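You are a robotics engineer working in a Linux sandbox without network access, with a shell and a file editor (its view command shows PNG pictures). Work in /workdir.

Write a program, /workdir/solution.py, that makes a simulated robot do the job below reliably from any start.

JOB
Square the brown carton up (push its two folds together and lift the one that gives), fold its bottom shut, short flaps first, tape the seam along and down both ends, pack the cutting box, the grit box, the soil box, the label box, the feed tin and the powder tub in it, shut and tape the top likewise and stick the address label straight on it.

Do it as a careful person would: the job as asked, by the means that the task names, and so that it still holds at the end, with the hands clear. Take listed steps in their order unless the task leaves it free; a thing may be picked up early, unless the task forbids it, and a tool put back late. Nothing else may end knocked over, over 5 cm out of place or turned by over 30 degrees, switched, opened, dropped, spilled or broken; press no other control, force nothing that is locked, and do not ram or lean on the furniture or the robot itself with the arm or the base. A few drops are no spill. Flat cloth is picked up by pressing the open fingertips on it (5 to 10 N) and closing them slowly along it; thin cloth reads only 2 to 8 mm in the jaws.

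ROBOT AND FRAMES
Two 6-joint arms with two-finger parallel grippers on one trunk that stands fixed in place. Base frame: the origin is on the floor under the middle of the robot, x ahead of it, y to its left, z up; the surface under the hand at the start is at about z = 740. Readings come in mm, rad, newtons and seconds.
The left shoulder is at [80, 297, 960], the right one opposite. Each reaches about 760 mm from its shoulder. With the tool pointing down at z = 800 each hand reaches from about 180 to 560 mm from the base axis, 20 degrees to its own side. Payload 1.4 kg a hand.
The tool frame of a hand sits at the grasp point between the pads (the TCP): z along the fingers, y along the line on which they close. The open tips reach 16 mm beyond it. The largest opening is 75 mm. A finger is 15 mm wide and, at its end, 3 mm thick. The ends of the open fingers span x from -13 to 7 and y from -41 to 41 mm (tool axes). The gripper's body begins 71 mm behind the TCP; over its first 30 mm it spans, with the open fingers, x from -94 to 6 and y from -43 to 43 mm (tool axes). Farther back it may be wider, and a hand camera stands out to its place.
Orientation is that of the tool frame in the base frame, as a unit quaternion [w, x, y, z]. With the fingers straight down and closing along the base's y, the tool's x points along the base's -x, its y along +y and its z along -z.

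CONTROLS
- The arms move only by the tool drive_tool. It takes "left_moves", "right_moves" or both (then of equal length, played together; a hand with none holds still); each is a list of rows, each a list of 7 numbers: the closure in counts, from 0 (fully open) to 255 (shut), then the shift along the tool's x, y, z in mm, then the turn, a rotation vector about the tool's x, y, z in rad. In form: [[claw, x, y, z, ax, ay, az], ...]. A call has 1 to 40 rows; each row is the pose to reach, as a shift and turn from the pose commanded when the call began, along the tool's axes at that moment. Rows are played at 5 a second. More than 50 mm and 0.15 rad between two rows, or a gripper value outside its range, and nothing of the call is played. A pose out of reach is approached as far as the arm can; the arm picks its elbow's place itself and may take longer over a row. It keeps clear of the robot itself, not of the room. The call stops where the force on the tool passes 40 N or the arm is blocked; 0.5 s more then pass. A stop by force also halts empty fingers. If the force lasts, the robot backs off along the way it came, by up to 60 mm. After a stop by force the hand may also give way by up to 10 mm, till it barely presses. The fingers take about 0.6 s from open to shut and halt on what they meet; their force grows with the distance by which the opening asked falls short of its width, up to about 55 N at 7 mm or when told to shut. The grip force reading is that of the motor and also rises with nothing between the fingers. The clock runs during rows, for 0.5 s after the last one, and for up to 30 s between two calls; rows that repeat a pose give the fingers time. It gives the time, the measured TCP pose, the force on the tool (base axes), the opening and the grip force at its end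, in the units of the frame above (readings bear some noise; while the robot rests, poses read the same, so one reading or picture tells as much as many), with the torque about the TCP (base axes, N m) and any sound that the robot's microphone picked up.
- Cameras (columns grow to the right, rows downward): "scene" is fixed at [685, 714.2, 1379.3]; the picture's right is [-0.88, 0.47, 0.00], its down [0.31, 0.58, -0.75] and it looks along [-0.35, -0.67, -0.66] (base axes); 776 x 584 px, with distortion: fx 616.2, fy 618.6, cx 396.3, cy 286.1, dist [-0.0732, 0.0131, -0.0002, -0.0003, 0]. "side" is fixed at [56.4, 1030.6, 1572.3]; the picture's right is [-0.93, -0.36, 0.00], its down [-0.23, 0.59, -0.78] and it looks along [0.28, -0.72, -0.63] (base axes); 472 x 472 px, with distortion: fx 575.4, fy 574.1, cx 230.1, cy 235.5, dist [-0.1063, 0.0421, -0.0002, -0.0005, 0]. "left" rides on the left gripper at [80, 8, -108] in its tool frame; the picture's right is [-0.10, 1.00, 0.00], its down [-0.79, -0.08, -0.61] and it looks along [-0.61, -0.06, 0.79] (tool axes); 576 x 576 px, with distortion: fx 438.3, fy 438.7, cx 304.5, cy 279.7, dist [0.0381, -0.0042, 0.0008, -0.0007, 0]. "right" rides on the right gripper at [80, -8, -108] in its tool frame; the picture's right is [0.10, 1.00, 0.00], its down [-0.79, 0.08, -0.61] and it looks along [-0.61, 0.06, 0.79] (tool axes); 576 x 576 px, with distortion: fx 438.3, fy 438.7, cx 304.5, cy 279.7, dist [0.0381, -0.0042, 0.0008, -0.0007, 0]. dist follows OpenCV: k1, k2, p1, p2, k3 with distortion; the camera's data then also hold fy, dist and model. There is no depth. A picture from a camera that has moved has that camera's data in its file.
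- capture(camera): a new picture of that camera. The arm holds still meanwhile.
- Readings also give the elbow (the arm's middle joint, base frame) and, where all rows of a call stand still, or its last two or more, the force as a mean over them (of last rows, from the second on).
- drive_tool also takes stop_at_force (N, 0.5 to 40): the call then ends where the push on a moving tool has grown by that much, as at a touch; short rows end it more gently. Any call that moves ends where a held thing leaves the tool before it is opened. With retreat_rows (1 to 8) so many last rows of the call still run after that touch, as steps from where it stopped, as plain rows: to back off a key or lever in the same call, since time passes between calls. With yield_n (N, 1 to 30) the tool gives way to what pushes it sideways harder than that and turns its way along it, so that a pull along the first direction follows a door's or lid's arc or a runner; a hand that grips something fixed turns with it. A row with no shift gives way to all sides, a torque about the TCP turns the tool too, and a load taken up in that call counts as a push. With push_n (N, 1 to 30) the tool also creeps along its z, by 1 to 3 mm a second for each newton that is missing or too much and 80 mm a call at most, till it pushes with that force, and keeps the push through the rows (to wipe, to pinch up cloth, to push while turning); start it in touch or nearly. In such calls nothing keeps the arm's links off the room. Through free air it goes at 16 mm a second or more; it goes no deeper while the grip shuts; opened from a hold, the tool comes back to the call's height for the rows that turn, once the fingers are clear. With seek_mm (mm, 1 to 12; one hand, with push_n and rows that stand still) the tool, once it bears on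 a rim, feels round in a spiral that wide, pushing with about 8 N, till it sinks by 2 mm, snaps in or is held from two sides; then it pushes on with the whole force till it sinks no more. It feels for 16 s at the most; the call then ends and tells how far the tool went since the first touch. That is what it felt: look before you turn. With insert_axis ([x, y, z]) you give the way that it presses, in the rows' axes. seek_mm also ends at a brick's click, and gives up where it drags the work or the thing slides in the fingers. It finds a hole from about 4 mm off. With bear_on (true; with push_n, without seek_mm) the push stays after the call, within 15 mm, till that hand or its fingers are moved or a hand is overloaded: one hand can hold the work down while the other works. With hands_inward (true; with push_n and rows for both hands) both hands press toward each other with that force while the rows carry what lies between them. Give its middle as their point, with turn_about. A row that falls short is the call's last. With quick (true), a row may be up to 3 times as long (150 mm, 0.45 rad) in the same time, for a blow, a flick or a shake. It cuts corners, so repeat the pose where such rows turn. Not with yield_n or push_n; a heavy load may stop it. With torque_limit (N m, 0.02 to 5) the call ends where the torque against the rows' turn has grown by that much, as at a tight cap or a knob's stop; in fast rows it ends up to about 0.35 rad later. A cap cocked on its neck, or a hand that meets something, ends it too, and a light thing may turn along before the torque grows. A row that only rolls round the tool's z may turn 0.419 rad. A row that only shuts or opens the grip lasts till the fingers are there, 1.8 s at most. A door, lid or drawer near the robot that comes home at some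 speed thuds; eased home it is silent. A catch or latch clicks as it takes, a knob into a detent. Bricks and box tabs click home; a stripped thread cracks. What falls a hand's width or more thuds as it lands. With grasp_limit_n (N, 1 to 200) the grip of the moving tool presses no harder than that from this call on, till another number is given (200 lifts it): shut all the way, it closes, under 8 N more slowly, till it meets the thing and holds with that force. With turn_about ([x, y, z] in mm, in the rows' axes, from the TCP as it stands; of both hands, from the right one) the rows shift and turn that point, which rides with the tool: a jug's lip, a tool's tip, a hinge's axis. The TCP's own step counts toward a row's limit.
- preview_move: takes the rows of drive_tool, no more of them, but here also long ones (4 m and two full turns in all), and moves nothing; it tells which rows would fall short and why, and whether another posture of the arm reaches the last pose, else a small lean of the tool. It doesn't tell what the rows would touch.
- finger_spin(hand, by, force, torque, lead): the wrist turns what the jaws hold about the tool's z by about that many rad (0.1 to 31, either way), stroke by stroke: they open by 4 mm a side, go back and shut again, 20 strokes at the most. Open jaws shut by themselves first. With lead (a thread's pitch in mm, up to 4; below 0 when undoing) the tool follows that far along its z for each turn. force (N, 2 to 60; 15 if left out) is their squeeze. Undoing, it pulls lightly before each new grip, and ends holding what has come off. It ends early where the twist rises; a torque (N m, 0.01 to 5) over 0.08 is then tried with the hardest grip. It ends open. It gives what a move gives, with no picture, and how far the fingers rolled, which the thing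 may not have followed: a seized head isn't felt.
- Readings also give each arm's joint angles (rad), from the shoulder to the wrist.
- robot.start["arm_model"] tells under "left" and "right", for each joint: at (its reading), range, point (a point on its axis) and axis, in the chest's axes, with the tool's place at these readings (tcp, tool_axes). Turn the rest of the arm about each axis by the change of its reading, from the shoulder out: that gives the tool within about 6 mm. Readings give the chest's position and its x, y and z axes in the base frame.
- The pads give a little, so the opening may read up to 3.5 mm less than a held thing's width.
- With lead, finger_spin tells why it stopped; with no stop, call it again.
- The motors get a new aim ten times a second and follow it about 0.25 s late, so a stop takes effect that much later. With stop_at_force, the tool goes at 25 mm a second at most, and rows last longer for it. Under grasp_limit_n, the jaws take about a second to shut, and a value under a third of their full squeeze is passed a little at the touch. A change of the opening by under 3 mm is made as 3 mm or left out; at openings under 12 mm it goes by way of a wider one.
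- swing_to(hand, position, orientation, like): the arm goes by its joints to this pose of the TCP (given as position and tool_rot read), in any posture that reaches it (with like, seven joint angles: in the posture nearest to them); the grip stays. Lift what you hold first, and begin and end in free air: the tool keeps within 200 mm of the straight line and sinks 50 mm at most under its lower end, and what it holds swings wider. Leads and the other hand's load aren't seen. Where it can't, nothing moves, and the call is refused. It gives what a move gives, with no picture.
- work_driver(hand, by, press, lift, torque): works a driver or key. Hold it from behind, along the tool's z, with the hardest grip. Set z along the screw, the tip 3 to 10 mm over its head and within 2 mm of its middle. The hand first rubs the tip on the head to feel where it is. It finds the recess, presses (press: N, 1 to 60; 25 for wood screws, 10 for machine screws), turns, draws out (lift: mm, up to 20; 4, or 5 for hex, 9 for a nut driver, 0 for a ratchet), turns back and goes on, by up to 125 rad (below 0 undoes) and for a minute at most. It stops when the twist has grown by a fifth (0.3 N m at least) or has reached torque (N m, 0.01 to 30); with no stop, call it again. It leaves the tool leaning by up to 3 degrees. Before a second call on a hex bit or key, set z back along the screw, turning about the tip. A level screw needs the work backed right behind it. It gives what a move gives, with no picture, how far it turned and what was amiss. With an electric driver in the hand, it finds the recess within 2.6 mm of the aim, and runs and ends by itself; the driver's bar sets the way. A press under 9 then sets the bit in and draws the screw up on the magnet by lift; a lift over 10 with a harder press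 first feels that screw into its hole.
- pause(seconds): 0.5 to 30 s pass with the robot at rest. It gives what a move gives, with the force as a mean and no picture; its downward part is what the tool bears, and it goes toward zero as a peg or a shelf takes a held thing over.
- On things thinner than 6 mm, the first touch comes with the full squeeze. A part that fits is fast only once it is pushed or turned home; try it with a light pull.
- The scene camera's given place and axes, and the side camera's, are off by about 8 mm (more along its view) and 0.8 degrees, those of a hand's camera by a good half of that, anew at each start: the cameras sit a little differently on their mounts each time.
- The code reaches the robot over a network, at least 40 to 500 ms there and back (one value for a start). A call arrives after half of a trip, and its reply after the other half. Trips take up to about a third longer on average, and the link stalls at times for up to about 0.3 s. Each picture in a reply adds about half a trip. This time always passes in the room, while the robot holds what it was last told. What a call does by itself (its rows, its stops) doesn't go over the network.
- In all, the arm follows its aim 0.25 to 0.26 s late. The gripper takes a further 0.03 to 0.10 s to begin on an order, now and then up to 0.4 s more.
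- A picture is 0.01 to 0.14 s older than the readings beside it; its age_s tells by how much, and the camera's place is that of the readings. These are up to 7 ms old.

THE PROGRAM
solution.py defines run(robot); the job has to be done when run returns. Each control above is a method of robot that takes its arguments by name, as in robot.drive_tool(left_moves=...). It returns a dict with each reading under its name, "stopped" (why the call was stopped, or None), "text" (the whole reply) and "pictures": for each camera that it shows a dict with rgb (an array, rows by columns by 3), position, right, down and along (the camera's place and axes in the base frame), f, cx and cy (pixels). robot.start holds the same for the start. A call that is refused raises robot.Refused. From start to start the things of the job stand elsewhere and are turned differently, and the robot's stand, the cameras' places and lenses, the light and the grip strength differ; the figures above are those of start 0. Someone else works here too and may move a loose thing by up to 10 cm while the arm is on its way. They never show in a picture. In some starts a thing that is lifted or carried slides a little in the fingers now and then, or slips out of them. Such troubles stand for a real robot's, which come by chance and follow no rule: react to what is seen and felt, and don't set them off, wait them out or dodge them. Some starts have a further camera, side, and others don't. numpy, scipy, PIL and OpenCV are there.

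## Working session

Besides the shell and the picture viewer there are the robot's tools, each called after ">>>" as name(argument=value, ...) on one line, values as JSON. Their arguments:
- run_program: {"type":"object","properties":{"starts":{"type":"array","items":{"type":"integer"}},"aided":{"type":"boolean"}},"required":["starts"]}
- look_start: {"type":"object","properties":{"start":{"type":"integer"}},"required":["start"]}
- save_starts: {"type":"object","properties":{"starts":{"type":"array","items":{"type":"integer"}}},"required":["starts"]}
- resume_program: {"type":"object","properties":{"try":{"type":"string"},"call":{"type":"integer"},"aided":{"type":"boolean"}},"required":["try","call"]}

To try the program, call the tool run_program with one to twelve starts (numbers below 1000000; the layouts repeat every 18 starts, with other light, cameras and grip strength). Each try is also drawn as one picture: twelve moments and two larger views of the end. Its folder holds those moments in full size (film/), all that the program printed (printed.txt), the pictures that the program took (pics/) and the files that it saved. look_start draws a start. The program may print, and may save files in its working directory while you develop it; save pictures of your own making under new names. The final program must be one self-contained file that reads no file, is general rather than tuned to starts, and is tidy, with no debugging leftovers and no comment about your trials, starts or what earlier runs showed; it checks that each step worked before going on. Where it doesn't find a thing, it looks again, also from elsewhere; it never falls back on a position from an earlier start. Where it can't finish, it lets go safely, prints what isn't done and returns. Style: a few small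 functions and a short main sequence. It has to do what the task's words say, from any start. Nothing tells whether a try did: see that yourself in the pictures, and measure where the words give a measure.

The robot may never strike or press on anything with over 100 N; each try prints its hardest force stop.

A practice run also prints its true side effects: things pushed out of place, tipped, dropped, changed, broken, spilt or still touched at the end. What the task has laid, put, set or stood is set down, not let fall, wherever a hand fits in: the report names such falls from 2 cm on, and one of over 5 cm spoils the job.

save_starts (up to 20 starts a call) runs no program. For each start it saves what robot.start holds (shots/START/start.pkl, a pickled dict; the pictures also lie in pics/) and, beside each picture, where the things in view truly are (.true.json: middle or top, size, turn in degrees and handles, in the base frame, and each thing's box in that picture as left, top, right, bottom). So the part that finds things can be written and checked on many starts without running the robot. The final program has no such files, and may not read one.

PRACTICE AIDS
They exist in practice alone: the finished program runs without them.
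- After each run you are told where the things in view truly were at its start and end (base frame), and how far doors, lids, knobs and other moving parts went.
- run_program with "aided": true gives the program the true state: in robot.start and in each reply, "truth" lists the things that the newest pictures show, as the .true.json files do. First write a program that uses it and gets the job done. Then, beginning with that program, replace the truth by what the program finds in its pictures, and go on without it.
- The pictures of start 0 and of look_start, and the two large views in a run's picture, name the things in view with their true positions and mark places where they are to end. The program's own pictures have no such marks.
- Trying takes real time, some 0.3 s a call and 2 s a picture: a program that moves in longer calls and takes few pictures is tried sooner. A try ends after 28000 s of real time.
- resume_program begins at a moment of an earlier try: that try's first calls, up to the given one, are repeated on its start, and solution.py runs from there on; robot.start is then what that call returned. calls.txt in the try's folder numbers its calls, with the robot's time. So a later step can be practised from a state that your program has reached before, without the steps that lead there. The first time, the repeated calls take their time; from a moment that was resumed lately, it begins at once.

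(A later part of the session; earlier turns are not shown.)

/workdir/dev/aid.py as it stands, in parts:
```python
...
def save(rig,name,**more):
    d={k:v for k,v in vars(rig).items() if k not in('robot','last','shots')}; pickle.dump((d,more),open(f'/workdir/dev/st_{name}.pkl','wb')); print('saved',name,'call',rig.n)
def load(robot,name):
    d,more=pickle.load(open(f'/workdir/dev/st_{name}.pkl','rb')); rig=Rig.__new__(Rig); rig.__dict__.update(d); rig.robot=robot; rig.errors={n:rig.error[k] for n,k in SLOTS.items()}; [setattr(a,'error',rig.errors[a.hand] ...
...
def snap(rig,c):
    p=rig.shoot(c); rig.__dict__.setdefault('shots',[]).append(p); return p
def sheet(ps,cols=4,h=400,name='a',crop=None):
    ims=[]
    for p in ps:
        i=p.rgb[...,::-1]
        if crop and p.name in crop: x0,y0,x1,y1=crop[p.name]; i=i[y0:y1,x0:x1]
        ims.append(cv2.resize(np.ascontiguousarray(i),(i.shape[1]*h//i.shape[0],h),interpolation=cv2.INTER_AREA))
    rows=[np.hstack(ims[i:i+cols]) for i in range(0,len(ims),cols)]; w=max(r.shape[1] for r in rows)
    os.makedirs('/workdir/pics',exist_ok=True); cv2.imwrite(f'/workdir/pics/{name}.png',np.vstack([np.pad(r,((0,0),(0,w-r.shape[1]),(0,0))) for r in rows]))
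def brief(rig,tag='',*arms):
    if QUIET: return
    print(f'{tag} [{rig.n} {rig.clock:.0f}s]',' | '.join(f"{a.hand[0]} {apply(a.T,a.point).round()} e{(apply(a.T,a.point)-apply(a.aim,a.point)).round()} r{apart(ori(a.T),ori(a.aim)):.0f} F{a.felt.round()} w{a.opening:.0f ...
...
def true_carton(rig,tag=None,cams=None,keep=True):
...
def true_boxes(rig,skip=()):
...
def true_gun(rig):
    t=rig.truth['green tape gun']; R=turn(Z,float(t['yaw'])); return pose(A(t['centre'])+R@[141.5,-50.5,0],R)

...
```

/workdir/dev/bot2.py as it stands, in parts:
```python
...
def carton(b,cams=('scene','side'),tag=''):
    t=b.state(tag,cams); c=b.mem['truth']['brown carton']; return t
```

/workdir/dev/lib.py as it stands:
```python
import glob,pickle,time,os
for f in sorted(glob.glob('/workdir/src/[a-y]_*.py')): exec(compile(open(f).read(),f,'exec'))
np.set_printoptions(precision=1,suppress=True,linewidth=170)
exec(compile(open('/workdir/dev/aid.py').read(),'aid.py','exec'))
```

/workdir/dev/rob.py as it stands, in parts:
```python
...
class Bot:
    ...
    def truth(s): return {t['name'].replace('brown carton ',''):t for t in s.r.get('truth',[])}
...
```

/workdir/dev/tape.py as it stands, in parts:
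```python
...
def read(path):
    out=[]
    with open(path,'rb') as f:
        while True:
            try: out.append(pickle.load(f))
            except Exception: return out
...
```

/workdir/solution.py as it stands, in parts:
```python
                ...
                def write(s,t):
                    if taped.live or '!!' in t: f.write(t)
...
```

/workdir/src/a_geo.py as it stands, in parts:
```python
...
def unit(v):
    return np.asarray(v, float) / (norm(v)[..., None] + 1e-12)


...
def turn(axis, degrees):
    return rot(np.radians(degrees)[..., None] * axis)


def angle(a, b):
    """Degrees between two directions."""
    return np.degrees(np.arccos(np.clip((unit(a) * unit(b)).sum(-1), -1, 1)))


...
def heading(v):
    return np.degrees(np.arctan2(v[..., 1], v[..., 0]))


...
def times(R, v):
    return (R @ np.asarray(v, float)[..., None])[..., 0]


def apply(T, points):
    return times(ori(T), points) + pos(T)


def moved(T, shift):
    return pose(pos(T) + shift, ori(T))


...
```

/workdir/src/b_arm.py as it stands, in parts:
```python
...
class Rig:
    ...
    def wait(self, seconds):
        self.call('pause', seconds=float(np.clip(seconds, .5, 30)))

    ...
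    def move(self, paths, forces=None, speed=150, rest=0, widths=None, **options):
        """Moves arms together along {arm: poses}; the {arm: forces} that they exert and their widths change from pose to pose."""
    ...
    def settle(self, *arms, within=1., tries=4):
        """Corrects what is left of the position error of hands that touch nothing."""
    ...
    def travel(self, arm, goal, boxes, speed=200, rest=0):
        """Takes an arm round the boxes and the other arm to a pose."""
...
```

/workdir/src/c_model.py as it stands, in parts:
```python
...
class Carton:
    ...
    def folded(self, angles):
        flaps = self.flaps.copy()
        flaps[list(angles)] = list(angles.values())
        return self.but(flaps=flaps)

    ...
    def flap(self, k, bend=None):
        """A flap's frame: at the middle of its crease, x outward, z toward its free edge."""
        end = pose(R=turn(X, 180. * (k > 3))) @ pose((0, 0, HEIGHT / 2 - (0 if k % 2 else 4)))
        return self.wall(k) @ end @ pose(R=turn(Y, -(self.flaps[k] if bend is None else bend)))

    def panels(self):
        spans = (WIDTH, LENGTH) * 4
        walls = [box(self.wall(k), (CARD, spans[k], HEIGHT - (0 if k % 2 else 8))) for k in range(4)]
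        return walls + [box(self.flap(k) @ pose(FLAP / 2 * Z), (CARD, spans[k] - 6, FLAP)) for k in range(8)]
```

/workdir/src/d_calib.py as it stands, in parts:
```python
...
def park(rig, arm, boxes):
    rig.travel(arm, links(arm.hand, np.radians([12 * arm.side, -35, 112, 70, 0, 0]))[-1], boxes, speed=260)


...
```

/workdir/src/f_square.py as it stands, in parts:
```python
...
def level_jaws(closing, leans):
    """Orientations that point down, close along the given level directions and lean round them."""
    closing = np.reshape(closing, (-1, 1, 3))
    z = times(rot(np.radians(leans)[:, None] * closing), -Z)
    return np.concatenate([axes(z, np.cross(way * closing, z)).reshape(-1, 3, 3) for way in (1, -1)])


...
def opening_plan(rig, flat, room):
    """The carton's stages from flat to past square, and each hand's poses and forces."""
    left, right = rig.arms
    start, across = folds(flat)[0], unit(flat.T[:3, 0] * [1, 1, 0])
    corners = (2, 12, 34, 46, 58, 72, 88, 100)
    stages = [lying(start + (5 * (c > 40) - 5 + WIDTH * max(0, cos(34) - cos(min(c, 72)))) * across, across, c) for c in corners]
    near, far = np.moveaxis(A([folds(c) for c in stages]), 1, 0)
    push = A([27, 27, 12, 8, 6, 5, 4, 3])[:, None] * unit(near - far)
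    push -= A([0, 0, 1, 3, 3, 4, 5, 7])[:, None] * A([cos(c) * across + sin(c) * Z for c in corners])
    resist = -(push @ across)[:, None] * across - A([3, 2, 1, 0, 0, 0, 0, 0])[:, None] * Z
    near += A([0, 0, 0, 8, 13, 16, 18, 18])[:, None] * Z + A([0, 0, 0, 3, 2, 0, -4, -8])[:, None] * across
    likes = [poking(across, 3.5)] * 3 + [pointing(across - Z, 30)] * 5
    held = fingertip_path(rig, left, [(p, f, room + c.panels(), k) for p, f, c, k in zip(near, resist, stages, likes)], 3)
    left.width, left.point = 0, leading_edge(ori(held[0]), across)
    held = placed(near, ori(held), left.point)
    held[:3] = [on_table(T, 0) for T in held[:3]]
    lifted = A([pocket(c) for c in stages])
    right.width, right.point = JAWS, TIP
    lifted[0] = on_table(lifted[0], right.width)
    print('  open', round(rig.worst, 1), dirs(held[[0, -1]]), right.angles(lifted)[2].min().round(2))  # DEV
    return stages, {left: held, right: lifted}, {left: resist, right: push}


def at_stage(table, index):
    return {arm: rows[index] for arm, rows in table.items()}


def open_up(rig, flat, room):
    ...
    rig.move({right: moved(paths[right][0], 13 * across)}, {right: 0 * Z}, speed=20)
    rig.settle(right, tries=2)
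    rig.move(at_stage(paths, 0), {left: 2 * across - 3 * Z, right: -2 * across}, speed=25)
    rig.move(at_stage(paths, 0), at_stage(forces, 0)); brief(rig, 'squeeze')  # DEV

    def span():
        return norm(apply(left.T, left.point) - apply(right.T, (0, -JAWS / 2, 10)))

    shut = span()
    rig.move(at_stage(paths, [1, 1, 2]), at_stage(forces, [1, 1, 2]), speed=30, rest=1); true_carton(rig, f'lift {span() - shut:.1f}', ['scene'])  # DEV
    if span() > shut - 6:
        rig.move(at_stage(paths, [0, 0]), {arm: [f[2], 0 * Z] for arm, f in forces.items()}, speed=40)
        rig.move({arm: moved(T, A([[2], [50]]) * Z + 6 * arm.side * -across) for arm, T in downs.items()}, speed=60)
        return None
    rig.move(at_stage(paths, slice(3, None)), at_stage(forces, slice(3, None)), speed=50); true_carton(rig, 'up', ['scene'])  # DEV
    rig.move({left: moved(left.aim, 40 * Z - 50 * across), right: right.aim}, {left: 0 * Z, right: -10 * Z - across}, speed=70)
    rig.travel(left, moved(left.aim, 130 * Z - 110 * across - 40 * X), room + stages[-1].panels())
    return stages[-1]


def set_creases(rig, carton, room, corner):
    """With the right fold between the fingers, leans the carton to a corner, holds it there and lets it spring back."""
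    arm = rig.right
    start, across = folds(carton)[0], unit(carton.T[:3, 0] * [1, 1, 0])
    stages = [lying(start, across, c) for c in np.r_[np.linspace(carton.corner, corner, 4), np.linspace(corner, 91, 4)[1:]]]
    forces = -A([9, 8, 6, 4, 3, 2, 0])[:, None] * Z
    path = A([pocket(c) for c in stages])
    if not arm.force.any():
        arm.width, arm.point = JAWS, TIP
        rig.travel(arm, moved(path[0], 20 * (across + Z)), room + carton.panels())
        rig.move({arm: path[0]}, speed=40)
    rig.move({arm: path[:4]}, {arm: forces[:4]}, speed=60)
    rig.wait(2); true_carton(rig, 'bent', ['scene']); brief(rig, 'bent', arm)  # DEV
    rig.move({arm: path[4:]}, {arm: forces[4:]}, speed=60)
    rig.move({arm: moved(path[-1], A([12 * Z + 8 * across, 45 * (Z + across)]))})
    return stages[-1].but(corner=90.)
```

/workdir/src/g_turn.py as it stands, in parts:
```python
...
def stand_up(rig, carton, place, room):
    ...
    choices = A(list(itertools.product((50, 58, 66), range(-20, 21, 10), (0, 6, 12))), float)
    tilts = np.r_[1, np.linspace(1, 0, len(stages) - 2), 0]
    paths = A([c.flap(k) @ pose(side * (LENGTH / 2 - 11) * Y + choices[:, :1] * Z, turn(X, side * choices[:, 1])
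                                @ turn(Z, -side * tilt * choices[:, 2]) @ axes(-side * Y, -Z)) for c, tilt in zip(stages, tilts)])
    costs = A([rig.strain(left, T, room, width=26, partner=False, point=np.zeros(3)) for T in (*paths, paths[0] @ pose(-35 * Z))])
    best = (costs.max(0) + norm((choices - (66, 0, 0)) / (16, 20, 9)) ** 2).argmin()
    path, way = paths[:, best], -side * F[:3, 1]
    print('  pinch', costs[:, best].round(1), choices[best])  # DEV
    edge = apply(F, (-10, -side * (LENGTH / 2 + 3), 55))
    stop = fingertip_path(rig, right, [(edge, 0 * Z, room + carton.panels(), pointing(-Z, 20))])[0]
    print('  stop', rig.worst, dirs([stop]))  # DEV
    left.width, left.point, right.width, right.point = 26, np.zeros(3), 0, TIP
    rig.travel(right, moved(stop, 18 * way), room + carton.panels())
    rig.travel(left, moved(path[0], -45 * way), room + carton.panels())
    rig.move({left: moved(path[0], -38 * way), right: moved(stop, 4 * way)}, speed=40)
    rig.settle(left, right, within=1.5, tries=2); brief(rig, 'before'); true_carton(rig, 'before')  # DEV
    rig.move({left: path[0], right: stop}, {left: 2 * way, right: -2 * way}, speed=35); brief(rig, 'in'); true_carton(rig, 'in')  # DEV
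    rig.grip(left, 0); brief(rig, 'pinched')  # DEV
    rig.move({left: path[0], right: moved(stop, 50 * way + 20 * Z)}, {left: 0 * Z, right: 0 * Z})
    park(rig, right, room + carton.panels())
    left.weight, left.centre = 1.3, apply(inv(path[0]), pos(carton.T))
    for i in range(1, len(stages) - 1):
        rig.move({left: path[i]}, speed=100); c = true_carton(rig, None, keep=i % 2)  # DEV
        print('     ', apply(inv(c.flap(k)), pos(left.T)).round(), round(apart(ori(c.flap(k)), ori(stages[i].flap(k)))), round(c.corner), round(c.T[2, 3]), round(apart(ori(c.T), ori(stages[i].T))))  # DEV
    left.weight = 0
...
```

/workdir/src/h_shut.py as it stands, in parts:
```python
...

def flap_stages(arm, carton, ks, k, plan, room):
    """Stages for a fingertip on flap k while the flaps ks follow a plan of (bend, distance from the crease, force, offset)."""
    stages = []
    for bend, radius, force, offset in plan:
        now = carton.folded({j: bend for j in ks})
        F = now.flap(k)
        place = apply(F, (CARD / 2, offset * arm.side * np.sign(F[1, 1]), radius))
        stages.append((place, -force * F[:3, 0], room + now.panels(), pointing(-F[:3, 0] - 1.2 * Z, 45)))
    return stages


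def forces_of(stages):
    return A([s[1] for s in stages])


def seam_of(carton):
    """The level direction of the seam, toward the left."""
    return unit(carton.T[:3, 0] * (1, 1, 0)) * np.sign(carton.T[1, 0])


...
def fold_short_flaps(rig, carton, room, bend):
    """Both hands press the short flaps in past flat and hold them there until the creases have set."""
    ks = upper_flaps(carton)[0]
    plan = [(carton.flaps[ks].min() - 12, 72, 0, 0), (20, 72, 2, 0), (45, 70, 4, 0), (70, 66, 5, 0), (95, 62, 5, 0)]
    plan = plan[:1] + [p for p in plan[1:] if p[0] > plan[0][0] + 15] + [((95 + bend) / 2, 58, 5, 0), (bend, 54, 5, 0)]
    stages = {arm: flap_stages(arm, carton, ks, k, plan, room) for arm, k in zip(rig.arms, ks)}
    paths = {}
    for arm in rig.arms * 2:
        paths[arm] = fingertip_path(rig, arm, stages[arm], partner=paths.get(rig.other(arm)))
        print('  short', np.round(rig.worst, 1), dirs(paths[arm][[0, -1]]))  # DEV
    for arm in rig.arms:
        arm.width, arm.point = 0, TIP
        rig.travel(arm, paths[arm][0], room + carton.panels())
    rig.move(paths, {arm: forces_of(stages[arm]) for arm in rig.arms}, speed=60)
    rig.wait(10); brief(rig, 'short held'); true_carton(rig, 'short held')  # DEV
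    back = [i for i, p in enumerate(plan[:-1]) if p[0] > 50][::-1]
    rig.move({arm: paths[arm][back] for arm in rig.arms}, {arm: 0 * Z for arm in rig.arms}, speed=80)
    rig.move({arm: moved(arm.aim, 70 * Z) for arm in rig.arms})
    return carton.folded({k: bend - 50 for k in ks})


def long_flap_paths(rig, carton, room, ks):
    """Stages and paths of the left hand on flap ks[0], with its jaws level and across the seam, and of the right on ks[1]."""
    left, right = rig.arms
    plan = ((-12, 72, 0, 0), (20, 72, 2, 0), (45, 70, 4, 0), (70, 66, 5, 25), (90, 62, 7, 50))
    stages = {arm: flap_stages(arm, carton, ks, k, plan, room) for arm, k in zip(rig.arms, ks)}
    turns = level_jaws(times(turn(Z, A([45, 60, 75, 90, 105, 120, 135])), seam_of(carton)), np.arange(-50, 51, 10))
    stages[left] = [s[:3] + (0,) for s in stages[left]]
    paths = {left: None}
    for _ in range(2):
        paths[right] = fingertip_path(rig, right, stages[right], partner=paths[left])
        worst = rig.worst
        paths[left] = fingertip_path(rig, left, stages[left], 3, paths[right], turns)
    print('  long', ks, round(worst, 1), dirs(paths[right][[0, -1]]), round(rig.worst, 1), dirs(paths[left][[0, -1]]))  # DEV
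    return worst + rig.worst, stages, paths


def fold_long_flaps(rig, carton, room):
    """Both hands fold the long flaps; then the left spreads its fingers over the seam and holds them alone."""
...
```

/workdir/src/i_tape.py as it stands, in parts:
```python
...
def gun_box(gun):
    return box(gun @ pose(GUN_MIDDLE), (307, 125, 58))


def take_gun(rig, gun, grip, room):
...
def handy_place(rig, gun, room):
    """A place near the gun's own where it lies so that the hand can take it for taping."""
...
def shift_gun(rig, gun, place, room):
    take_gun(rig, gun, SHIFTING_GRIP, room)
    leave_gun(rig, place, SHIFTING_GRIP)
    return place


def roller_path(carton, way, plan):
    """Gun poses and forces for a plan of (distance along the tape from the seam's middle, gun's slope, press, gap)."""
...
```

>>> run_program(starts=[0,2], aided=true)

```text
start 0: the program ran to its end; ended at 128 s after 83 calls; force stops 0; side effects: none; picture: runs/059_start0/film.png
truly, at the start (base frame, mm): brown carton middle [429.0, 21.0, 742.0], turned -90.0 degrees; cutting box middle [272.0, 385.0, 760.0], turned 95.0 degrees; brown carton inside top [384.0, 21.0, 828.0], turned -90.0 degrees; grit box middle [316.0, 240.0, 759.0], turned 174.0 degrees; soil box middle [412.0, 363.0, 760.0], turned -18.0 degrees; label box middle [443.0, 209.0, 752.0], turned 26.0 degrees; feed tin middle [526.0, 367.0, 759.0], turned 14.0 degrees; powder tub middle [561.0, 184.0, 760.0], turned 93.0 degrees; address label middle [611.0, -191.0, 815.0], turned -98.0 degrees; brown carton front bottom flap middle [335.0, 22.0, 742.0], turned to 0.0 degrees (shut 90.0, open 0.0); brown carton left bottom flap middle [339.0, 57.0, 749.0], turned to 0.0 degrees (shut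 90.0, open 0.0); brown carton back bottom flap middle [334.0, -148.0, 752.0], turned to 0.0 degrees (shut 90.0, open 0.0); brown carton left wall middle [429.0, 56.0, 749.0], turned to 2.0 degrees (shut 90.0, open 0.0); brown carton back wall middle [428.0, -149.0, 752.0], turned to 178.0 degrees (shut 90.0, open 0.0); brown carton left top flap middle [519.0, 56.0, 749.0], turned to 0.0 degrees (shut 90.0, open 0.0); brown carton front top flap middle [523.0, 21.0, 742.0], turned to 0.0 degrees (shut 90.0, open 0.0)
truly, at the end (base frame, mm): brown carton middle [304.0, -135.0, 876.0], turned -76.0 degrees; cutting box middle [272.0, 385.0, 760.0], turned 95.0 degrees; brown carton inside top [388.0, -114.0, 921.0], turned -76.0 degrees; grit box middle [316.0, 240.0, 759.0], turned 174.0 degrees; soil box middle [412.0, 363.0, 760.0], turned -18.0 degrees; label box middle [443.0, 209.0, 752.0], turned 26.0 degrees; feed tin middle [526.0, 367.0, 759.0], turned 14.0 degrees; powder tub middle [561.0, 184.0, 760.0], turned 93.0 degrees; address label middle [611.0, -191.0, 815.0], turned -98.0 degrees; brown carton left bottom flap middle [369.0, -41.0, 916.0], turned to 99.6 degrees (shut 90.0, open 0.0); brown carton front bottom flap middle [303.0, -135.0, 970.0], turned to -1.4 degrees (shut 90.0, open 0.0); brown carton right bottom flap middle [410.0, -194.0, 916.0], turned to 100.2 degrees (shut 90.0, open 0.0); brown carton back bottom flap middle [475.0, -99.0, 970.0], turned to -1.5 degrees (shut 90.0, open 0.0); brown carton left wall middle [360.0, 1.0, 876.0], turned to 87.7 degrees (shut 90.0, open 0.0); brown carton right wall middle [419.0, -236.0, 876.0], turned to 87.7 degrees (shut 90.0, open 0.0); brown carton back wall middle [474.0, -100.0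, 876.0], turned to 92.3 degrees (shut 90.0, open 0.0)
truly, parts that move: brown carton front bottom flap turns from 90 (shut) to 0 (open) degrees: 0 at the start, -1.5 to 2 on the way, -1.4 at the end; brown carton left bottom flap turns from 90 (shut) to 0 (open) degrees: 0 at the start, 0 to 154.3 on the way, 99.6 at the end; brown carton back bottom flap turns from 90 (shut) to 0 (open) degrees: 0 at the start, -1.5 to 1.8 on the way, -1.5 at the end; brown carton left wall turns from 90 (shut) to 0 (open) degrees: 2 at the start, 2 to 99.7 on the way, 87.7 at the end; brown carton back wall turns from 90 (shut) to 0 (open) degrees: 178 at the start, 45 to 178 on the way, 92.3 at the end; brown carton left top flap turns from 90 (shut) to 0 (open) degrees: 0 at the start, 0 to 0 on the way, 0 at the end; brown carton front top flap turns from 90 (shut) to 0 (open) degrees: 0 at the start, 0 to 0.4 on the way, 0.4 at the end; brown carton back top flap turns from 90 (shut) to 0 (open) degrees: 0 at the start, 0 to 0.3 on the way, 0.3 at the end

start 2: the program ran to its end; ended at 39 s after 21 calls; force stops 0; side effects: none; picture: runs/059_start2/film.png
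truly, at the start (base frame, mm): brown carton middle [325.0, -85.0, 742.0], turned -90.0 degrees; cutting box middle [264.0, 311.0, 760.0], turned -105.0 degrees; brown carton inside top [280.0, -85.0, 828.0], turned -90.0 degrees; grit box middle [262.0, 190.0, 759.0], turned -96.0 degrees; soil box middle [526.0, 287.0, 760.0], turned 19.0 degrees; label box middle [384.0, 205.0, 752.0], turned 173.0 degrees; feed tin middle [393.0, 319.0, 759.0], turned 40.0 degrees; powder tub middle [513.0, 77.0, 760.0], turned 65.0 degrees; address label middle [550.0, -310.0, 815.0], turned -90.0 degrees; brown carton left bottom flap middle [235.0, -50.0, 749.0], turned to 0.0 degrees (shut 90.0, open 0.0); brown carton left wall middle [325.0, -50.0, 749.0], turned to 2.0 degrees (shut 90.0, open 0.0); brown carton front bottom flap middle [231.0, -85.0, 742.0], turned to 0.0 degrees (shut 90.0, open 0.0); brown carton left top flap middle [415.0, -50.0, 749.0], turned to 0.0 degrees (shut 90.0, open 0.0); brown carton front top flap middle [419.0, -85.0, 742.0], turned to 0.0 degrees (shut 90.0, open 0.0); brown carton back bottom flap middle [231.0, -255.0, 752.0], turned to 0.0 degrees (shut 90.0, open 0.0); brown carton back wall middle [325.0, -255.0, 752.0], turned to 178.0 degrees (shut 90.0, open 0.0)
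truly, at the end (base frame, mm): brown carton middle [341.0, -116.0, 742.0], turned -91.0 degrees; cutting box middle [264.0, 311.0, 760.0], turned -105.0 degrees; brown carton inside top [296.0, -115.0, 828.0], turned -91.0 degrees; grit box middle [262.0, 190.0, 759.0], turned -96.0 degrees; soil box middle [526.0, 287.0, 760.0], turned 19.0 degrees; label box middle [384.0, 205.0, 752.0], turned 173.0 degrees; feed tin middle [393.0, 319.0, 759.0], turned 40.0 degrees; powder tub middle [513.0, 77.0, 760.0], turned 65.0 degrees; address label middle [550.0, -310.0, 815.0], turned -90.0 degrees; brown carton right wall middle [339.0, -321.0, 745.0], turned to 2.0 degrees (shut 90.0, open 0.0); brown carton back wall middle [339.0, -285.0, 752.0], turned to 178.0 degrees (shut 90.0, open 0.0); brown carton right bottom flap middle [249.0, -320.0, 745.0], turned to 0.1 degrees (shut 90.0, open 0.0); brown carton right top flap middle [429.0, -322.0, 745.0], turned to 0.0 degrees (shut 90.0, open 0.0); brown carton back bottom flap middle [245.0, -284.0, 752.0], turned to 0.0 degrees (shut 90.0, open 0.0); brown carton back top flap middle [433.0, -287.0, 752.0], turned to 0.0 degrees (shut 90.0, open 0.0); brown carton left wall middle [341.0, -81.0, 749.0], turned to 2.0 degrees (shut 90.0, open 0.0)
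truly, parts that move: brown carton left bottom flap turns from 90 (shut) to 0 (open) degrees: 0 at the start, 0 to 0 on the way, 0 at the end; brown carton left wall turns from 90 (shut) to 0 (open) degrees: 2 at the start, 2 to 2 on the way, 2 at the end; brown carton front bottom flap turns from 90 (shut) to 0 (open) degrees: 0 at the start, 0 to 0.1 on the way, 0.1 at the end; brown carton left top flap turns from 90 (shut) to 0 (open) degrees: 0 at the start, 0 to 0 on the way, 0 at the end; brown carton front top flap turns from 90 (shut) to 0 (open) degrees: 0 at the start, 0 to 0.1 on the way, 0.1 at the end; brown carton back bottom flap turns from 90 (shut) to 0 (open) degrees: 0 at the start, 0 to 0 on the way, 0 at the end; brown carton back wall turns from 90 (shut) to 0 (open) degrees: 178 at the start, 178 to 178 on the way, 178 at the end; brown carton right wall turns from 90 (shut) to 0 (open) degrees: 2 at the start, 2 to 2 on the way, 2 at the end
```

```bash
cd /workdir; cat dev/log*
```

```text
tape 085154_6850 replays 0
flat [429. -64. 746.] [ 379. -114.  746.] 0.0
dragged [7 12s] at [ 384. -109.  747.] x [   1. -100.    0.] z [-100.   -1.    0.] corner 2 [-0.  0.  0.  0.  0.  0.  0.  0.]
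  open 0.9 [(-97, 28, 171), (-82, 56, -175)] 0.37
squeeze [18 30s] l [388.  99. 745.] e[ 5. -1.  0.] r1 F[ 1. 25.  0.] w0 | r [ 383. -281.  755.] e[-1. -1. -2.] r1 F[ -0. -28.   0.] w58
lift -31.9 [20 34s] at [386. -88. 795.] x [   1. -100.   -0.] z [-100.   -1.   -0.] corner 38 [-0. -0. -0.  0.  0.  0.  0.  0.]
up [22 39s] at [378. -91. 829.] x [   3. -100.   -1.] z [-100.   -3.    0.] corner 94 [-0. -0. -0.  0.  0.  0.  0.  0.]
bent [27 48s] at [376. -53. 803.] x [   2. -100.    0.] z [-100.   -2.   -0.] corner 135 [ 0. -0. -0.  0.  0.  0.  0.  0.]
bent [27 48s] r [ 378. -114.  857.] e[-5. -6. 15.] r2 F[ 2. -6. 14.] w56
square [31 52s] at [ 377. -120.  828.] x [   2. -100.   -0.] z [-100.   -2.    0.] corner 86 [ 0. -0. -0.  0.  0.  0.  0.  0.]
bent [36 61s] at [377. -58. 803.] x [   1. -100.    0.] z [-100.   -1.   -0.] corner 135 [ 0. -0. -0.  0.  0.  0.  0.  0.]
bent [36 61s] r [ 375. -116.  858.] e[ -2. -10.  25.] r1 F[ 0. -7. 20.] w56
square [40 66s] at [ 377. -116.  829.] x [   2. -100.    0.] z [-100.   -2.    0.] corner 92 [ 0. -0. -0.  0.  0.  0.  0.  0.]
saved sq6850 call 40
  pinch [1.1 0.2 0.  0.  0.  0.  0.  2.2] [50.  0. 12.]
  stop 0.0656999445332254 [(0, 5, 144)]
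before [45 78s] l [275.  32. 916.] e[ 0. -1.  1.] r0 F[0. 2. 1.] w26 | r [ 273. -240.  907.] e[-0.  1.  2.] r0 F[ 1. -1.  0.] w0
before [47 78s] at [ 376. -114.  828.] x [   1. -100.    0.] z [-100.   -1.   -0.] corner 93 [ 0. -0. -0.  0.  0.  0.  0.  0.]
in [48 80s] l [281.  -0. 916.] e[6. 5. 1.] r2 F[-1.  7.  3.] w26 | r [ 271. -243.  907.] e[-2. -5.  1.] r1 F[-1. -6.  1.] w0
in [50 80s] at [ 379. -121.  829.] x [  -3. -100.   -0.] z [-100.    3.   -1.] corner 90 [ 0.  0. 18.  1.  0.  0.  0.  0.]
pinched [51 82s] l [282.  -3. 924.] e[7. 2. 9.] r3 F[-1.  6.  2.] w4 | r [ 269. -245.  907.] e[-4. -8.  1.] r2 F[-1. -7.  2.] w0
      [  3. 120.  50.] 11 93 850 11
      [  5. 122.  50.] 11 93 886 11
      [  6. 121.  51.] 9 93 920 8
      [  7. 121.  53.] 7 93 930 7
      [  6. 120.  56.] 6 93 911 5
down [69 96s] l [446.  40. 981.] e[-1.  0.  5.] r1 F[-1.  0.  3.] w2 | r [ 250. -341. 1052.] e[-3. -0.  1.] r1 F[ 1.  0. -1.] w0
[390.  -90.  875.5]
stood [73 99s] at [ 391. -120.  876.] x [ 24. -97.   0.] z [ -0.  -0. 100.] corner 89 [1. 1. 6. 1. 0. 0. 0. 0.]
  short 3.2 [(-57, 40, 169), (-32, 16, 175)]
  short 2.3 [(52, 13, -80), (52, 13, -80)]
  short 3.2 [(-57, 40, 169), (-32, 16, 175)]
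  short 2.3 [(52, 13, -80), (52, 13, -80)]
short held [77 123s] l [370. -28. 875.] e[-0.  8. -6.] r2 F[-1. -1.  1.] w0 | r [ 407. -212.  876.] e[-5. -7. -6.] r2 F[-1.  3.  1.] w0
short held [79 123s] at [ 389. -117.  876.] x [ 24. -97.   0.] z [ -0.   0. 100.] corner 87 [161.   1. 154.  -2.   0.   0.   0.   0.]
short [83 127s] at [ 389. -117.  876.] x [ 24. -97.   0.] z [ -0.   0. 100.] corner 88 [100.  -2. 100.  -1.   0.   0.   0.   0.]
saved short6850 call 83
tape 085154_4418 replays 0
flat [ 325. -170.  746.] [ 345. -170.  746.] -4.0
dragged [7 11s] at [ 341. -170.  747.] x [  -6. -100.    0.] z [-100.    6.    0.] corner 2 [-0.  0.  0.  0. -0.  0.  0.  0.]
  open 0.8 [(-77, 35, -168), (-82, 56, -175)] 0.42
squeeze [17 29s] l [335. -45. 811.] e[-18. -84.  67.] r23 F[ 0. -1. -2.] w0 | r [ 308. -235.  823.] e[-23. 106.  60.] r30 F[-1.  1.  2.] w56
lift 70.8 [19 33s] at [ 341. -178.  747.] x [  -6. -100.   -0.] z [-100.    6.    0.] corner 2 [-0.  0.  0.  0. -0.  0.  0.  0.]
```

```bash
cd /workdir; python3 - <<'EOF'
s=open('src/f_square.py').read()
s=s.replace("A([3, 2, 1, 0, 0, 0, 0, 0])","A([7, 7, 2, 0, 0, 0, 0, 0])")
s=s.replace("""    shut = span()
    rig.move(at_stage(paths, [1, 1, 2]), at_stage(forces, [1, 1, 2]), speed=30, rest=1); true_carton(rig, f'lift {span() - shut:.1f}', ['scene'])  # DEV
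    if span() > shut - 6:
        rig.move(at_stage(paths, [0, 0]), {arm: [f[2], 0 * Z] for arm, f in forces.items()}, speed=40)
        rig.move({arm: moved(T, A([[2], [50]]) * Z + 6 * arm.side * -across) for arm, T in downs.items()}, speed=60)
        return None
""","""    shut = span()
    if shut > LENGTH + WIDTH - 20:
        rig.move(at_stage(paths, [1, 1, 2]), at_stage(forces, [1, 1, 2]), speed=30, rest=1); true_carton(rig, f'lift {span() - shut:.1f}', ['scene'])  # DEV
    if not shut - 70 < span() < shut - 6:
        if shut > LENGTH + WIDTH - 20 and span() > shut - 6:
            rig.move(at_stage(paths, [0, 0]), {arm: [f[2], 0 * Z] for arm, f in forces.items()}, speed=40)
        rig.move({arm: moved(T, 50 * Z) for arm, T in downs.items()}, {arm: 0 * Z for arm in rig.arms}, speed=60)
        return None
""")
s=s.replace("def set_creases(rig, carton, room, corner):","def set_creases(rig, carton, room, seconds):").replace("leans the carton to a corner, holds it there","leans the carton well past square, holds it there").replace("carton.corner, corner, 4), np.linspace(corner, 91","carton.corner, 135, 4), np.linspace(135, 91").replace("rig.wait(2); true","rig.wait(seconds); true")
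open('src/f_square.py','w').write(s)
s=open('src/g_turn.py').read()
s=s.replace("(LENGTH / 2 + 3), 55))","(LENGTH / 2 + 2), 55))").replace("{left: 2 * way, right: -2 * way}","{left: 5 * way, right: -5 * way}")
open('src/g_turn.py','w').write(s)
s=open('src/h_shut.py').read()
s=s.replace("[((95 + bend) / 2, 58, 5, 0), (bend, 54, 5, 0)]","[((95 + bend) / 2, 58, 4, 0), (bend, 54, 3.5, 0)]")
open('src/h_shut.py','w').write(s)
EOF
cat > dev/exp.py <<'EOF'
from lib import *
REPLAY=False
def run(robot):
    rig,m=load(robot,'short6850'); c=m.c; room=true_boxes(rig,('green tape gun',)); gun=true_gun(rig); home=gun
    gun=shift_gun(rig,gun,handy_place(rig,gun,room+c.panels()),room+c.panels()); park(rig,rig.right,room+c.panels()+[gun_box(gun)])
    snap(rig,'scene'); print('gun',pos(gun),heading(gun[:3,0]),pos(true_gun(rig)),heading(true_gun(rig)[:3,0])); gun=true_gun(rig)
    c=fold_long_flaps(rig,c,room); c=true_carton(rig,'held')
    take_gun(rig,gun,TAPING_GRIP,room+c.panels())
    way=seam_of(c); H=LENGTH/2+CARD
    P,F=roller_path(c,way,[(-H-20-50,88,0,25)]); r=rig.right; r.point=apply(inv(TAPING_GRIP),(0,0,0))
    rig.travel(r,P[0],room+c.panels()); rig.settle(r,within=1.5,tries=3); brief(rig,'ready'); c=true_carton(rig,'ready'); snap(rig,'right'); snap(rig,'left')
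    print(rig.truth['green tape gun'],apply(r.T@inv(TAPING_GRIP),GUN_MIDDLE))
    save(rig,'ready',c=c,room=room,gun=gun,home=home)
    sheet(rig.shots[-4:],2,500)
EOF
rm -f dev/log*
```

```text
(no output)
```

>>> resume_program(try="059_start0", call=83, aided=true)

```text
start 0: the program ran to its end; ended at 184 s after 37 calls; force stops 0; side effects: pk gun is still touched; picture: runs/060_start0/film.png
truly, at the start (base frame, mm): brown carton middle [429.0, 21.0, 742.0], turned -90.0 degrees; cutting box middle [272.0, 385.0, 760.0], turned 95.0 degrees; brown carton inside top [384.0, 21.0, 828.0], turned -90.0 degrees; grit box middle [316.0, 240.0, 759.0], turned 174.0 degrees; soil box middle [412.0, 363.0, 760.0], turned -18.0 degrees; label box middle [443.0, 209.0, 752.0], turned 26.0 degrees; feed tin middle [526.0, 367.0, 759.0], turned 14.0 degrees; powder tub middle [561.0, 184.0, 760.0], turned 93.0 degrees; address label middle [611.0, -191.0, 815.0], turned -98.0 degrees; brown carton front bottom flap middle [335.0, 22.0, 742.0], turned to 0.0 degrees (shut 90.0, open 0.0); brown carton left bottom flap middle [339.0, 57.0, 749.0], turned to 0.0 degrees (shut 90.0, open 0.0); brown carton back bottom flap middle [334.0, -148.0, 752.0], turned to 0.0 degrees (shut 90.0, open 0.0); brown carton left wall middle [429.0, 56.0, 749.0], turned to 2.0 degrees (shut 90.0, open 0.0); brown carton back wall middle [428.0, -149.0, 752.0], turned to 178.0 degrees (shut 90.0, open 0.0); brown carton left top flap middle [519.0, 56.0, 749.0], turned to 0.0 degrees (shut 90.0, open 0.0); brown carton front top flap middle [523.0, 21.0, 742.0], turned to 0.0 degrees (shut 90.0, open 0.0)
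truly, at the end (base frame, mm): brown carton middle [386.0, -89.0, 876.0], turned -95.0 degrees; cutting box middle [272.0, 385.0, 760.0], turned 95.0 degrees; brown carton inside top [472.0, -97.0, 921.0], turned -95.0 degrees; grit box middle [316.0, 240.0, 759.0], turned 174.0 degrees; soil box middle [412.0, 363.0, 760.0], turned -18.0 degrees; label box middle [443.0, 209.0, 752.0], turned 26.0 degrees; feed tin middle [526.0, 367.0, 759.0], turned 14.0 degrees; powder tub middle [561.0, 184.0, 760.0], turned 93.0 degrees; address label middle [611.0, -191.0, 815.0], turned -98.0 degrees; green tape gun middle [455.0, -298.0, 1011.0], turned -21.0 degrees; brown carton front top flap middle [385.0, -89.0, 783.0], turned to -0.3 degrees (shut 90.0, open 0.0); brown carton front bottom flap middle [387.0, -89.0, 970.0], turned to 1.5 degrees (shut 90.0, open 0.0); brown carton left wall middle [483.0, 28.0, 876.0], turned to 92.1 degrees (shut 90.0, open 0.0); brown carton left bottom flap middle [481.0, -15.0, 920.0], turned to 93.7 degrees (shut 90.0, open 0.0); brown carton right bottom flap middle [464.0, -172.0, 917.0], turned to 98.0 degrees (shut 90.0, open 0.0); brown carton left top flap middle [483.0, 28.0, 787.0], turned to 0.0 degrees (shut 90.0, open 0.0)
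truly, parts that move: brown carton front bottom flap turns from 90 (shut) to 0 (open) degrees: 0 at the start, -1.5 to 2 on the way, 1.5 at the end; brown carton left bottom flap turns from 90 (shut) to 0 (open) degrees: 0 at the start, 0 to 154.3 on the way, 93.7 at the end; brown carton back bottom flap turns from 90 (shut) to 0 (open) degrees: 0 at the start, -1.7 to 1.8 on the way, -0.3 at the end; brown carton left wall turns from 90 (shut) to 0 (open) degrees: 2 at the start, 2 to 135 on the way, 92.1 at the end; brown carton back wall turns from 90 (shut) to 0 (open) degrees: 178 at the start, 45 to 178 on the way, 92.3 at the end; brown carton left top flap turns from 90 (shut) to 0 (open) degrees: 0 at the start, 0 to 0 on the way, 0 at the end; brown carton front top flap turns from 90 (shut) to 0 (open) degrees: 0 at the start, -0.3 to 1.3 on the way, -0.3 at the end; brown carton back top flap turns from 90 (shut) to 0 (open) degrees: 0 at the start, 0 to 0.3 on the way, 0.3 at the end
```

```bash
cd /workdir; cat dev/log*
```

```text
tape 085553_0 replays 0
  handy 0.4 [0. 0. 0.] 39.0
gun gripped [88 136s] r [ 341. -483.  767.] e[ 0. -0. -0.] r0 F[-3.  1. -0.] w22
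gun lifted [89 137s] r [ 341. -483.  792.] e[ 0. -0.  0.] r0 F[-0. -0. -6.] w22
gun down [91 140s] r [ 352. -499.  767.] e[-4.  1.  1.] r1 F[-1. -0.  2.] w22
gun [ 536.7 -396.2  769. ] 38.99999999988117 [ 545.2 -447.7  769. ] 18.999999999940687
  long [3, 1] 2.5 [(40, 29, -152), (72, 24, -163)] 0.0 [(-46, 49, 133), (-46, 49, 133)]
  long [1, 3] 0.6 [(7, 33, 108), (7, 33, 108)] 2.4 [(-91, 49, 88), (-91, 49, 88)]
long [98 156s] l [328. -44. 884.] e[-24.  28. -45.] r10 F[-2.  1.  1.] w0 | r [ 416. -167.  913.] e[-10.  -4. -16.] r4 F[0. 2. 2.] w0
long [100 156s] at [451. -93. 876.] x [ 11. -99.  -0.] z [  0.   0. 100.] corner 88 [110.  -2.  94.   2.   0.   0.   0.  -0.]
held [105 160s] at [472. -93. 876.] x [  -9. -100.    0.] z [  0.   0. 100.] corner 92 [98. -0. 94.  2.  0.  0.  0. -0.]
gun gripped [111 172s] r [ 371. -479.  771.] e[13. -2.  4.] r3 F[ 0. -3. 12.] w22
gun lifted [112 174s] r [ 357. -474.  791.] e[-1.  3. -1.] r2 F[-1. -0. -6.] w22
ready [116 183s] l [324.   5. 851.] e[-48.  58. -77.] r20 F[ 0.  1. -0.] w53 | r [ 459. -252.  879.] e[1. 2. 0.] r0 F[-3. -1. -5.] w22
ready [118 183s] at [472. -93. 876.] x [  -9. -100.    0.] z [  0.   0. 100.] corner 92 [98. -0. 94.  2.  0.  0.  0. -0.]
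{'name': 'green tape gun', 'centre': [455.0, -298.0, 1011.0], 'size': [307.0, 125.0, 58.0], 'yaw': -21.0, 'tilt': 96, 'foot_top_z': [854.0, 1168.0], 'handles': [[447.0, -277.0, 1103.0]], 'n': 120} [ 455.  -297.7 1021.9]
saved ready call 120
```

View /workdir/pics/a.png

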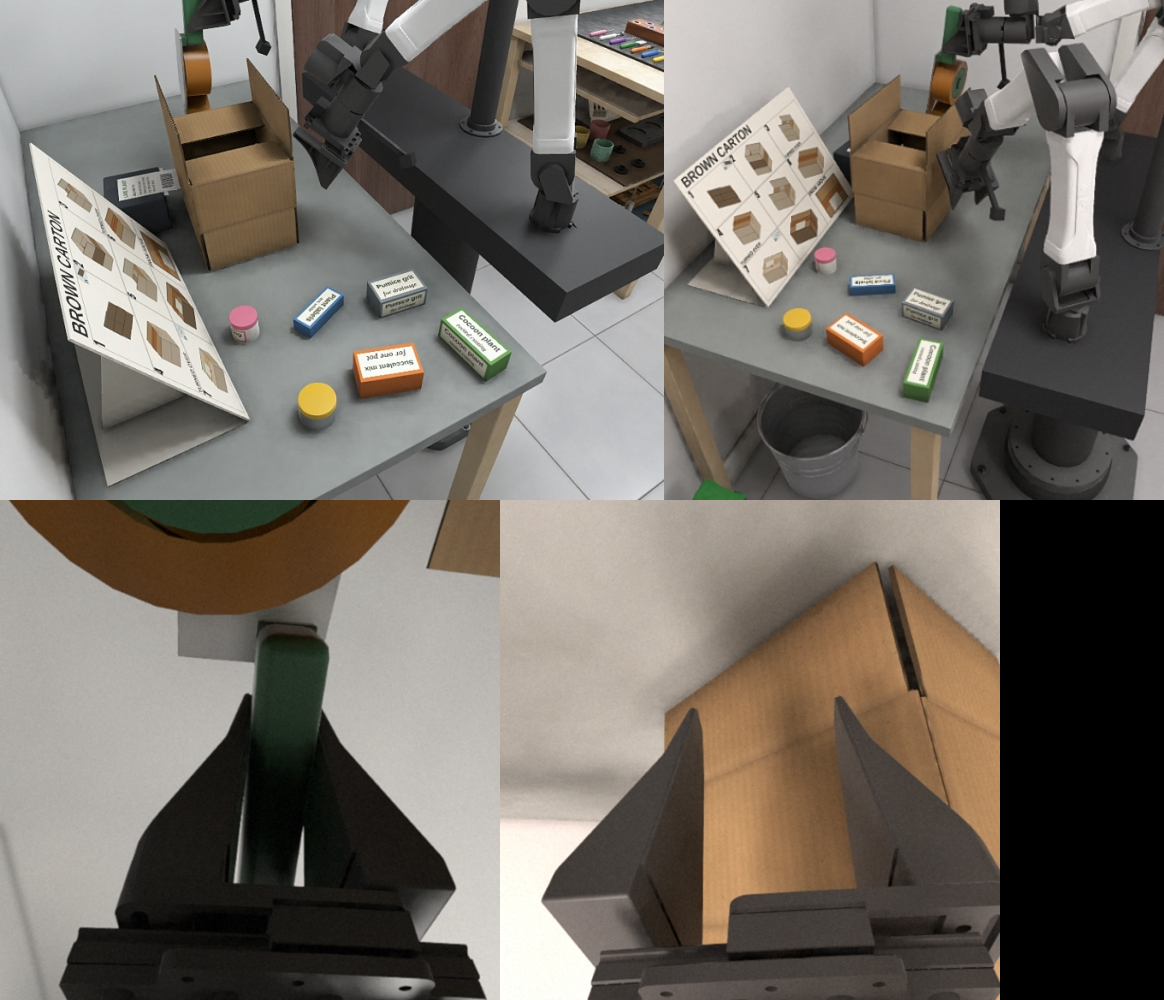

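```bash
cd /workdir; python3 - <<'EOF'
s=open('src/h_shut.py').read()
i=s.index("def flap_stages"); j=s.index("def forces_of")
s=s[:i]+'''SHANK = A([(x, side * np.interp(d, (0, 16, 36, 51), (3, 6, 9, 15)), 16 - d) for d in range(0, 52, 4) for side in (-1, 1)
           for x in (6, np.interp(d, (0, 16, 36, 51), (-8, -17, -30, -48)))]) - TIP


def flap_stages(arm, carton, ks, k, plan, room, turns=ORIENTATIONS):
    """Stages for a fingertip on flap k while the flaps ks follow a plan of (bend, distance from the crease, force, offset)."""
    stages = []
    for bend, radius, force, offset in plan:
        now = carton.folded({j: bend for j in ks})
        F = now.flap(k)
        place = apply(F, (CARD / 2, offset * arm.side * np.sign(F[1, 1]), radius))
        out, _, up = np.moveaxis(ori(F).T @ turns @ SHANK.T, 1, 0)
        sunk = np.where(up < FLAP - radius + 4, -out, 0).max(1)
        liking = (np.maximum(0, sunk - 5) / 2) ** 2 + (angle(turns[:, :, 2], -F[:3, 0] - 1.2 * Z) / 50) ** 2
        stages.append((place, -force * F[:3, 0], room + now.panels(), liking))
    return stages


def close_in(rig, paths, stages):
    """Brings shut fingertips to the start of their paths, last from outside and above."""
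    for arm, path in paths.items():
        arm.width, arm.point = 0, TIP
        rig.travel(arm, moved(path[0], 15 * Z - 18 * unit(stages[arm][1][1])), stages[arm][0][2])
    rig.move({arm: path[0] for arm, path in paths.items()}, speed=60)


'''+s[j:]
s=s.replace('''    for arm in rig.arms:
        arm.width, arm.point = 0, TIP
        rig.travel(arm, paths[arm][0], room + carton.panels())
''','''    close_in(rig, paths, stages); snap(rig, 'scene'); brief(rig, 'at flaps')  # DEV
''')
s=s.replace('''    stages = {arm: flap_stages(arm, carton, ks, k, plan, room) for arm, k in zip(rig.arms, ks)}
    turns = level_jaws(times(turn(Z, A([45, 60, 75, 90, 105, 120, 135])), seam_of(carton)), np.arange(-50, 51, 10))
    stages[left] = [s[:3] + (0,) for s in stages[left]]
''','''    turns = level_jaws(times(turn(Z, A([45, 60, 75, 90, 105, 120, 135])), seam_of(carton)), np.arange(-50, 51, 10))
    stages = {left: flap_stages(left, carton, ks, ks[0], plan, room, turns), right: flap_stages(right, carton, ks, ks[1], plan, room)}
''')
open('src/h_shut.py','w').write(s)
EOF
cat > dev/exp.py <<'EOF'
from lib import *
REPLAY=False
def run(robot):
    rig,m=load(robot,'short6850'); c=m.c; room=true_boxes(rig,('green tape gun',)); gun=true_gun(rig); home=gun
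    gun=shift_gun(rig,gun,handy_place(rig,gun,room+c.panels()),room+c.panels()); park(rig,rig.right,room+c.panels()+[gun_box(gun)])
    snap(rig,'right'); print('gun',pos(gun),heading(gun[:3,0]),pos(true_gun(rig)),heading(true_gun(rig)[:3,0]),rig.truth['green tape gun']['n'])
    save(rig,'pre',c=c,room=room,gun=gun,home=home)
    c=fold_long_flaps(rig,c,room); c=true_carton(rig,'held'); sheet(rig.shots[-5:],3,400)
    if c.flaps[1]<80: return
    take_gun(rig,gun,TAPING_GRIP,room+c.panels())
    way=seam_of(c); H=LENGTH/2+CARD
    P,F=roller_path(c,way,[(-H-20-50,88,0,25)]); r=rig.right; r.point=apply(inv(TAPING_GRIP),(0,0,0))
    rig.travel(r,P[0],room+c.panels()); rig.settle(r,within=1.5,tries=3); brief(rig,'ready'); c=true_carton(rig,'ready'); snap(rig,'right')
    print(rig.truth['green tape gun'],apply(r.T@inv(TAPING_GRIP),GUN_MIDDLE))
    save(rig,'ready',c=c,room=room,gun=gun,home=home)
    sheet(rig.shots[-3:],3,400)
EOF
rm -f dev/log*
```

```text
(no output)
```

>>> resume_program(try="059_start0", call=83, aided=true)

```text
start 0: the program ran to its end; ended at 183 s after 37 calls; force stops 0; side effects: pk carton back bottom is still touched; pk gun is still touched; pk carton front bottom is still touched; picture: runs/061_start0/film.png
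truly, at the start (base frame, mm): brown carton middle [429.0, 21.0, 742.0], turned -90.0 degrees; cutting box middle [272.0, 385.0, 760.0], turned 95.0 degrees; brown carton inside top [384.0, 21.0, 828.0], turned -90.0 degrees; grit box middle [316.0, 240.0, 759.0], turned 174.0 degrees; soil box middle [412.0, 363.0, 760.0], turned -18.0 degrees; label box middle [443.0, 209.0, 752.0], turned 26.0 degrees; feed tin middle [526.0, 367.0, 759.0], turned 14.0 degrees; powder tub middle [561.0, 184.0, 760.0], turned 93.0 degrees; address label middle [611.0, -191.0, 815.0], turned -98.0 degrees; brown carton front bottom flap middle [335.0, 22.0, 742.0], turned to 0.0 degrees (shut 90.0, open 0.0); brown carton left bottom flap middle [339.0, 57.0, 749.0], turned to 0.0 degrees (shut 90.0, open 0.0); brown carton back bottom flap middle [334.0, -148.0, 752.0], turned to 0.0 degrees (shut 90.0, open 0.0); brown carton left wall middle [429.0, 56.0, 749.0], turned to 2.0 degrees (shut 90.0, open 0.0); brown carton back wall middle [428.0, -149.0, 752.0], turned to 178.0 degrees (shut 90.0, open 0.0); brown carton left top flap middle [519.0, 56.0, 749.0], turned to 0.0 degrees (shut 90.0, open 0.0); brown carton front top flap middle [523.0, 21.0, 742.0], turned to 0.0 degrees (shut 90.0, open 0.0)
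truly, at the end (base frame, mm): brown carton middle [300.0, -148.0, 876.0], turned -74.0 degrees; cutting box middle [272.0, 385.0, 760.0], turned 95.0 degrees; brown carton inside top [383.0, -124.0, 921.0], turned -74.0 degrees; grit box middle [316.0, 240.0, 759.0], turned 174.0 degrees; soil box middle [412.0, 363.0, 760.0], turned -18.0 degrees; label box middle [443.0, 209.0, 752.0], turned 26.0 degrees; feed tin middle [526.0, 367.0, 759.0], turned 14.0 degrees; powder tub middle [561.0, 184.0, 760.0], turned 93.0 degrees; address label middle [611.0, -191.0, 815.0], turned -98.0 degrees; brown carton left bottom flap middle [362.0, -45.0, 920.0], turned to 93.9 degrees (shut 90.0, open 0.0); brown carton back bottom flap middle [423.0, -106.0, 927.0], turned to 90.4 degrees (shut 90.0, open 0.0); green tape gun middle [431.0, -320.0, 1025.0], turned -22.0 degrees; brown carton left wall middle [349.0, -4.0, 876.0], turned to 92.0 degrees (shut 90.0, open 0.0); brown carton front bottom flap middle [338.0, -137.0, 944.0], turned to 66.9 degrees (shut 90.0, open 0.0); brown carton back wall middle [465.0, -94.0, 876.0], turned to 88.0 degrees (shut 90.0, open 0.0); brown carton right bottom flap middle [402.0, -198.0, 917.0], turned to 97.9 degrees (shut 90.0, open 0.0)
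truly, parts that move: brown carton front bottom flap turns from 90 (shut) to 0 (open) degrees: 0 at the start, -1.4 to 90.4 on the way, 66.9 at the end; brown carton left bottom flap turns from 90 (shut) to 0 (open) degrees: 0 at the start, 0 to 99.6 on the way, 93.9 at the end; brown carton back bottom flap turns from 90 (shut) to 0 (open) degrees: 0 at the start, -1.5 to 90.4 on the way, 90.4 at the end; brown carton left wall turns from 90 (shut) to 0 (open) degrees: 2 at the start, 2 to 92.2 on the way, 92 at the end; brown carton back wall turns from 90 (shut) to 0 (open) degrees: 178 at the start, 87.8 to 178 on the way, 88 at the end; brown carton left top flap turns from 90 (shut) to 0 (open) degrees: 0 at the start, 0 to 0 on the way, 0 at the end; brown carton front top flap turns from 90 (shut) to 0 (open) degrees: 0 at the start, 0 to 0 on the way, 0 at the end; brown carton right bottom flap turns from 90 (shut) to 0 (open) degrees: 100.2 at the start, 97.9 to 100.2 on the way, 97.9 at the end
```

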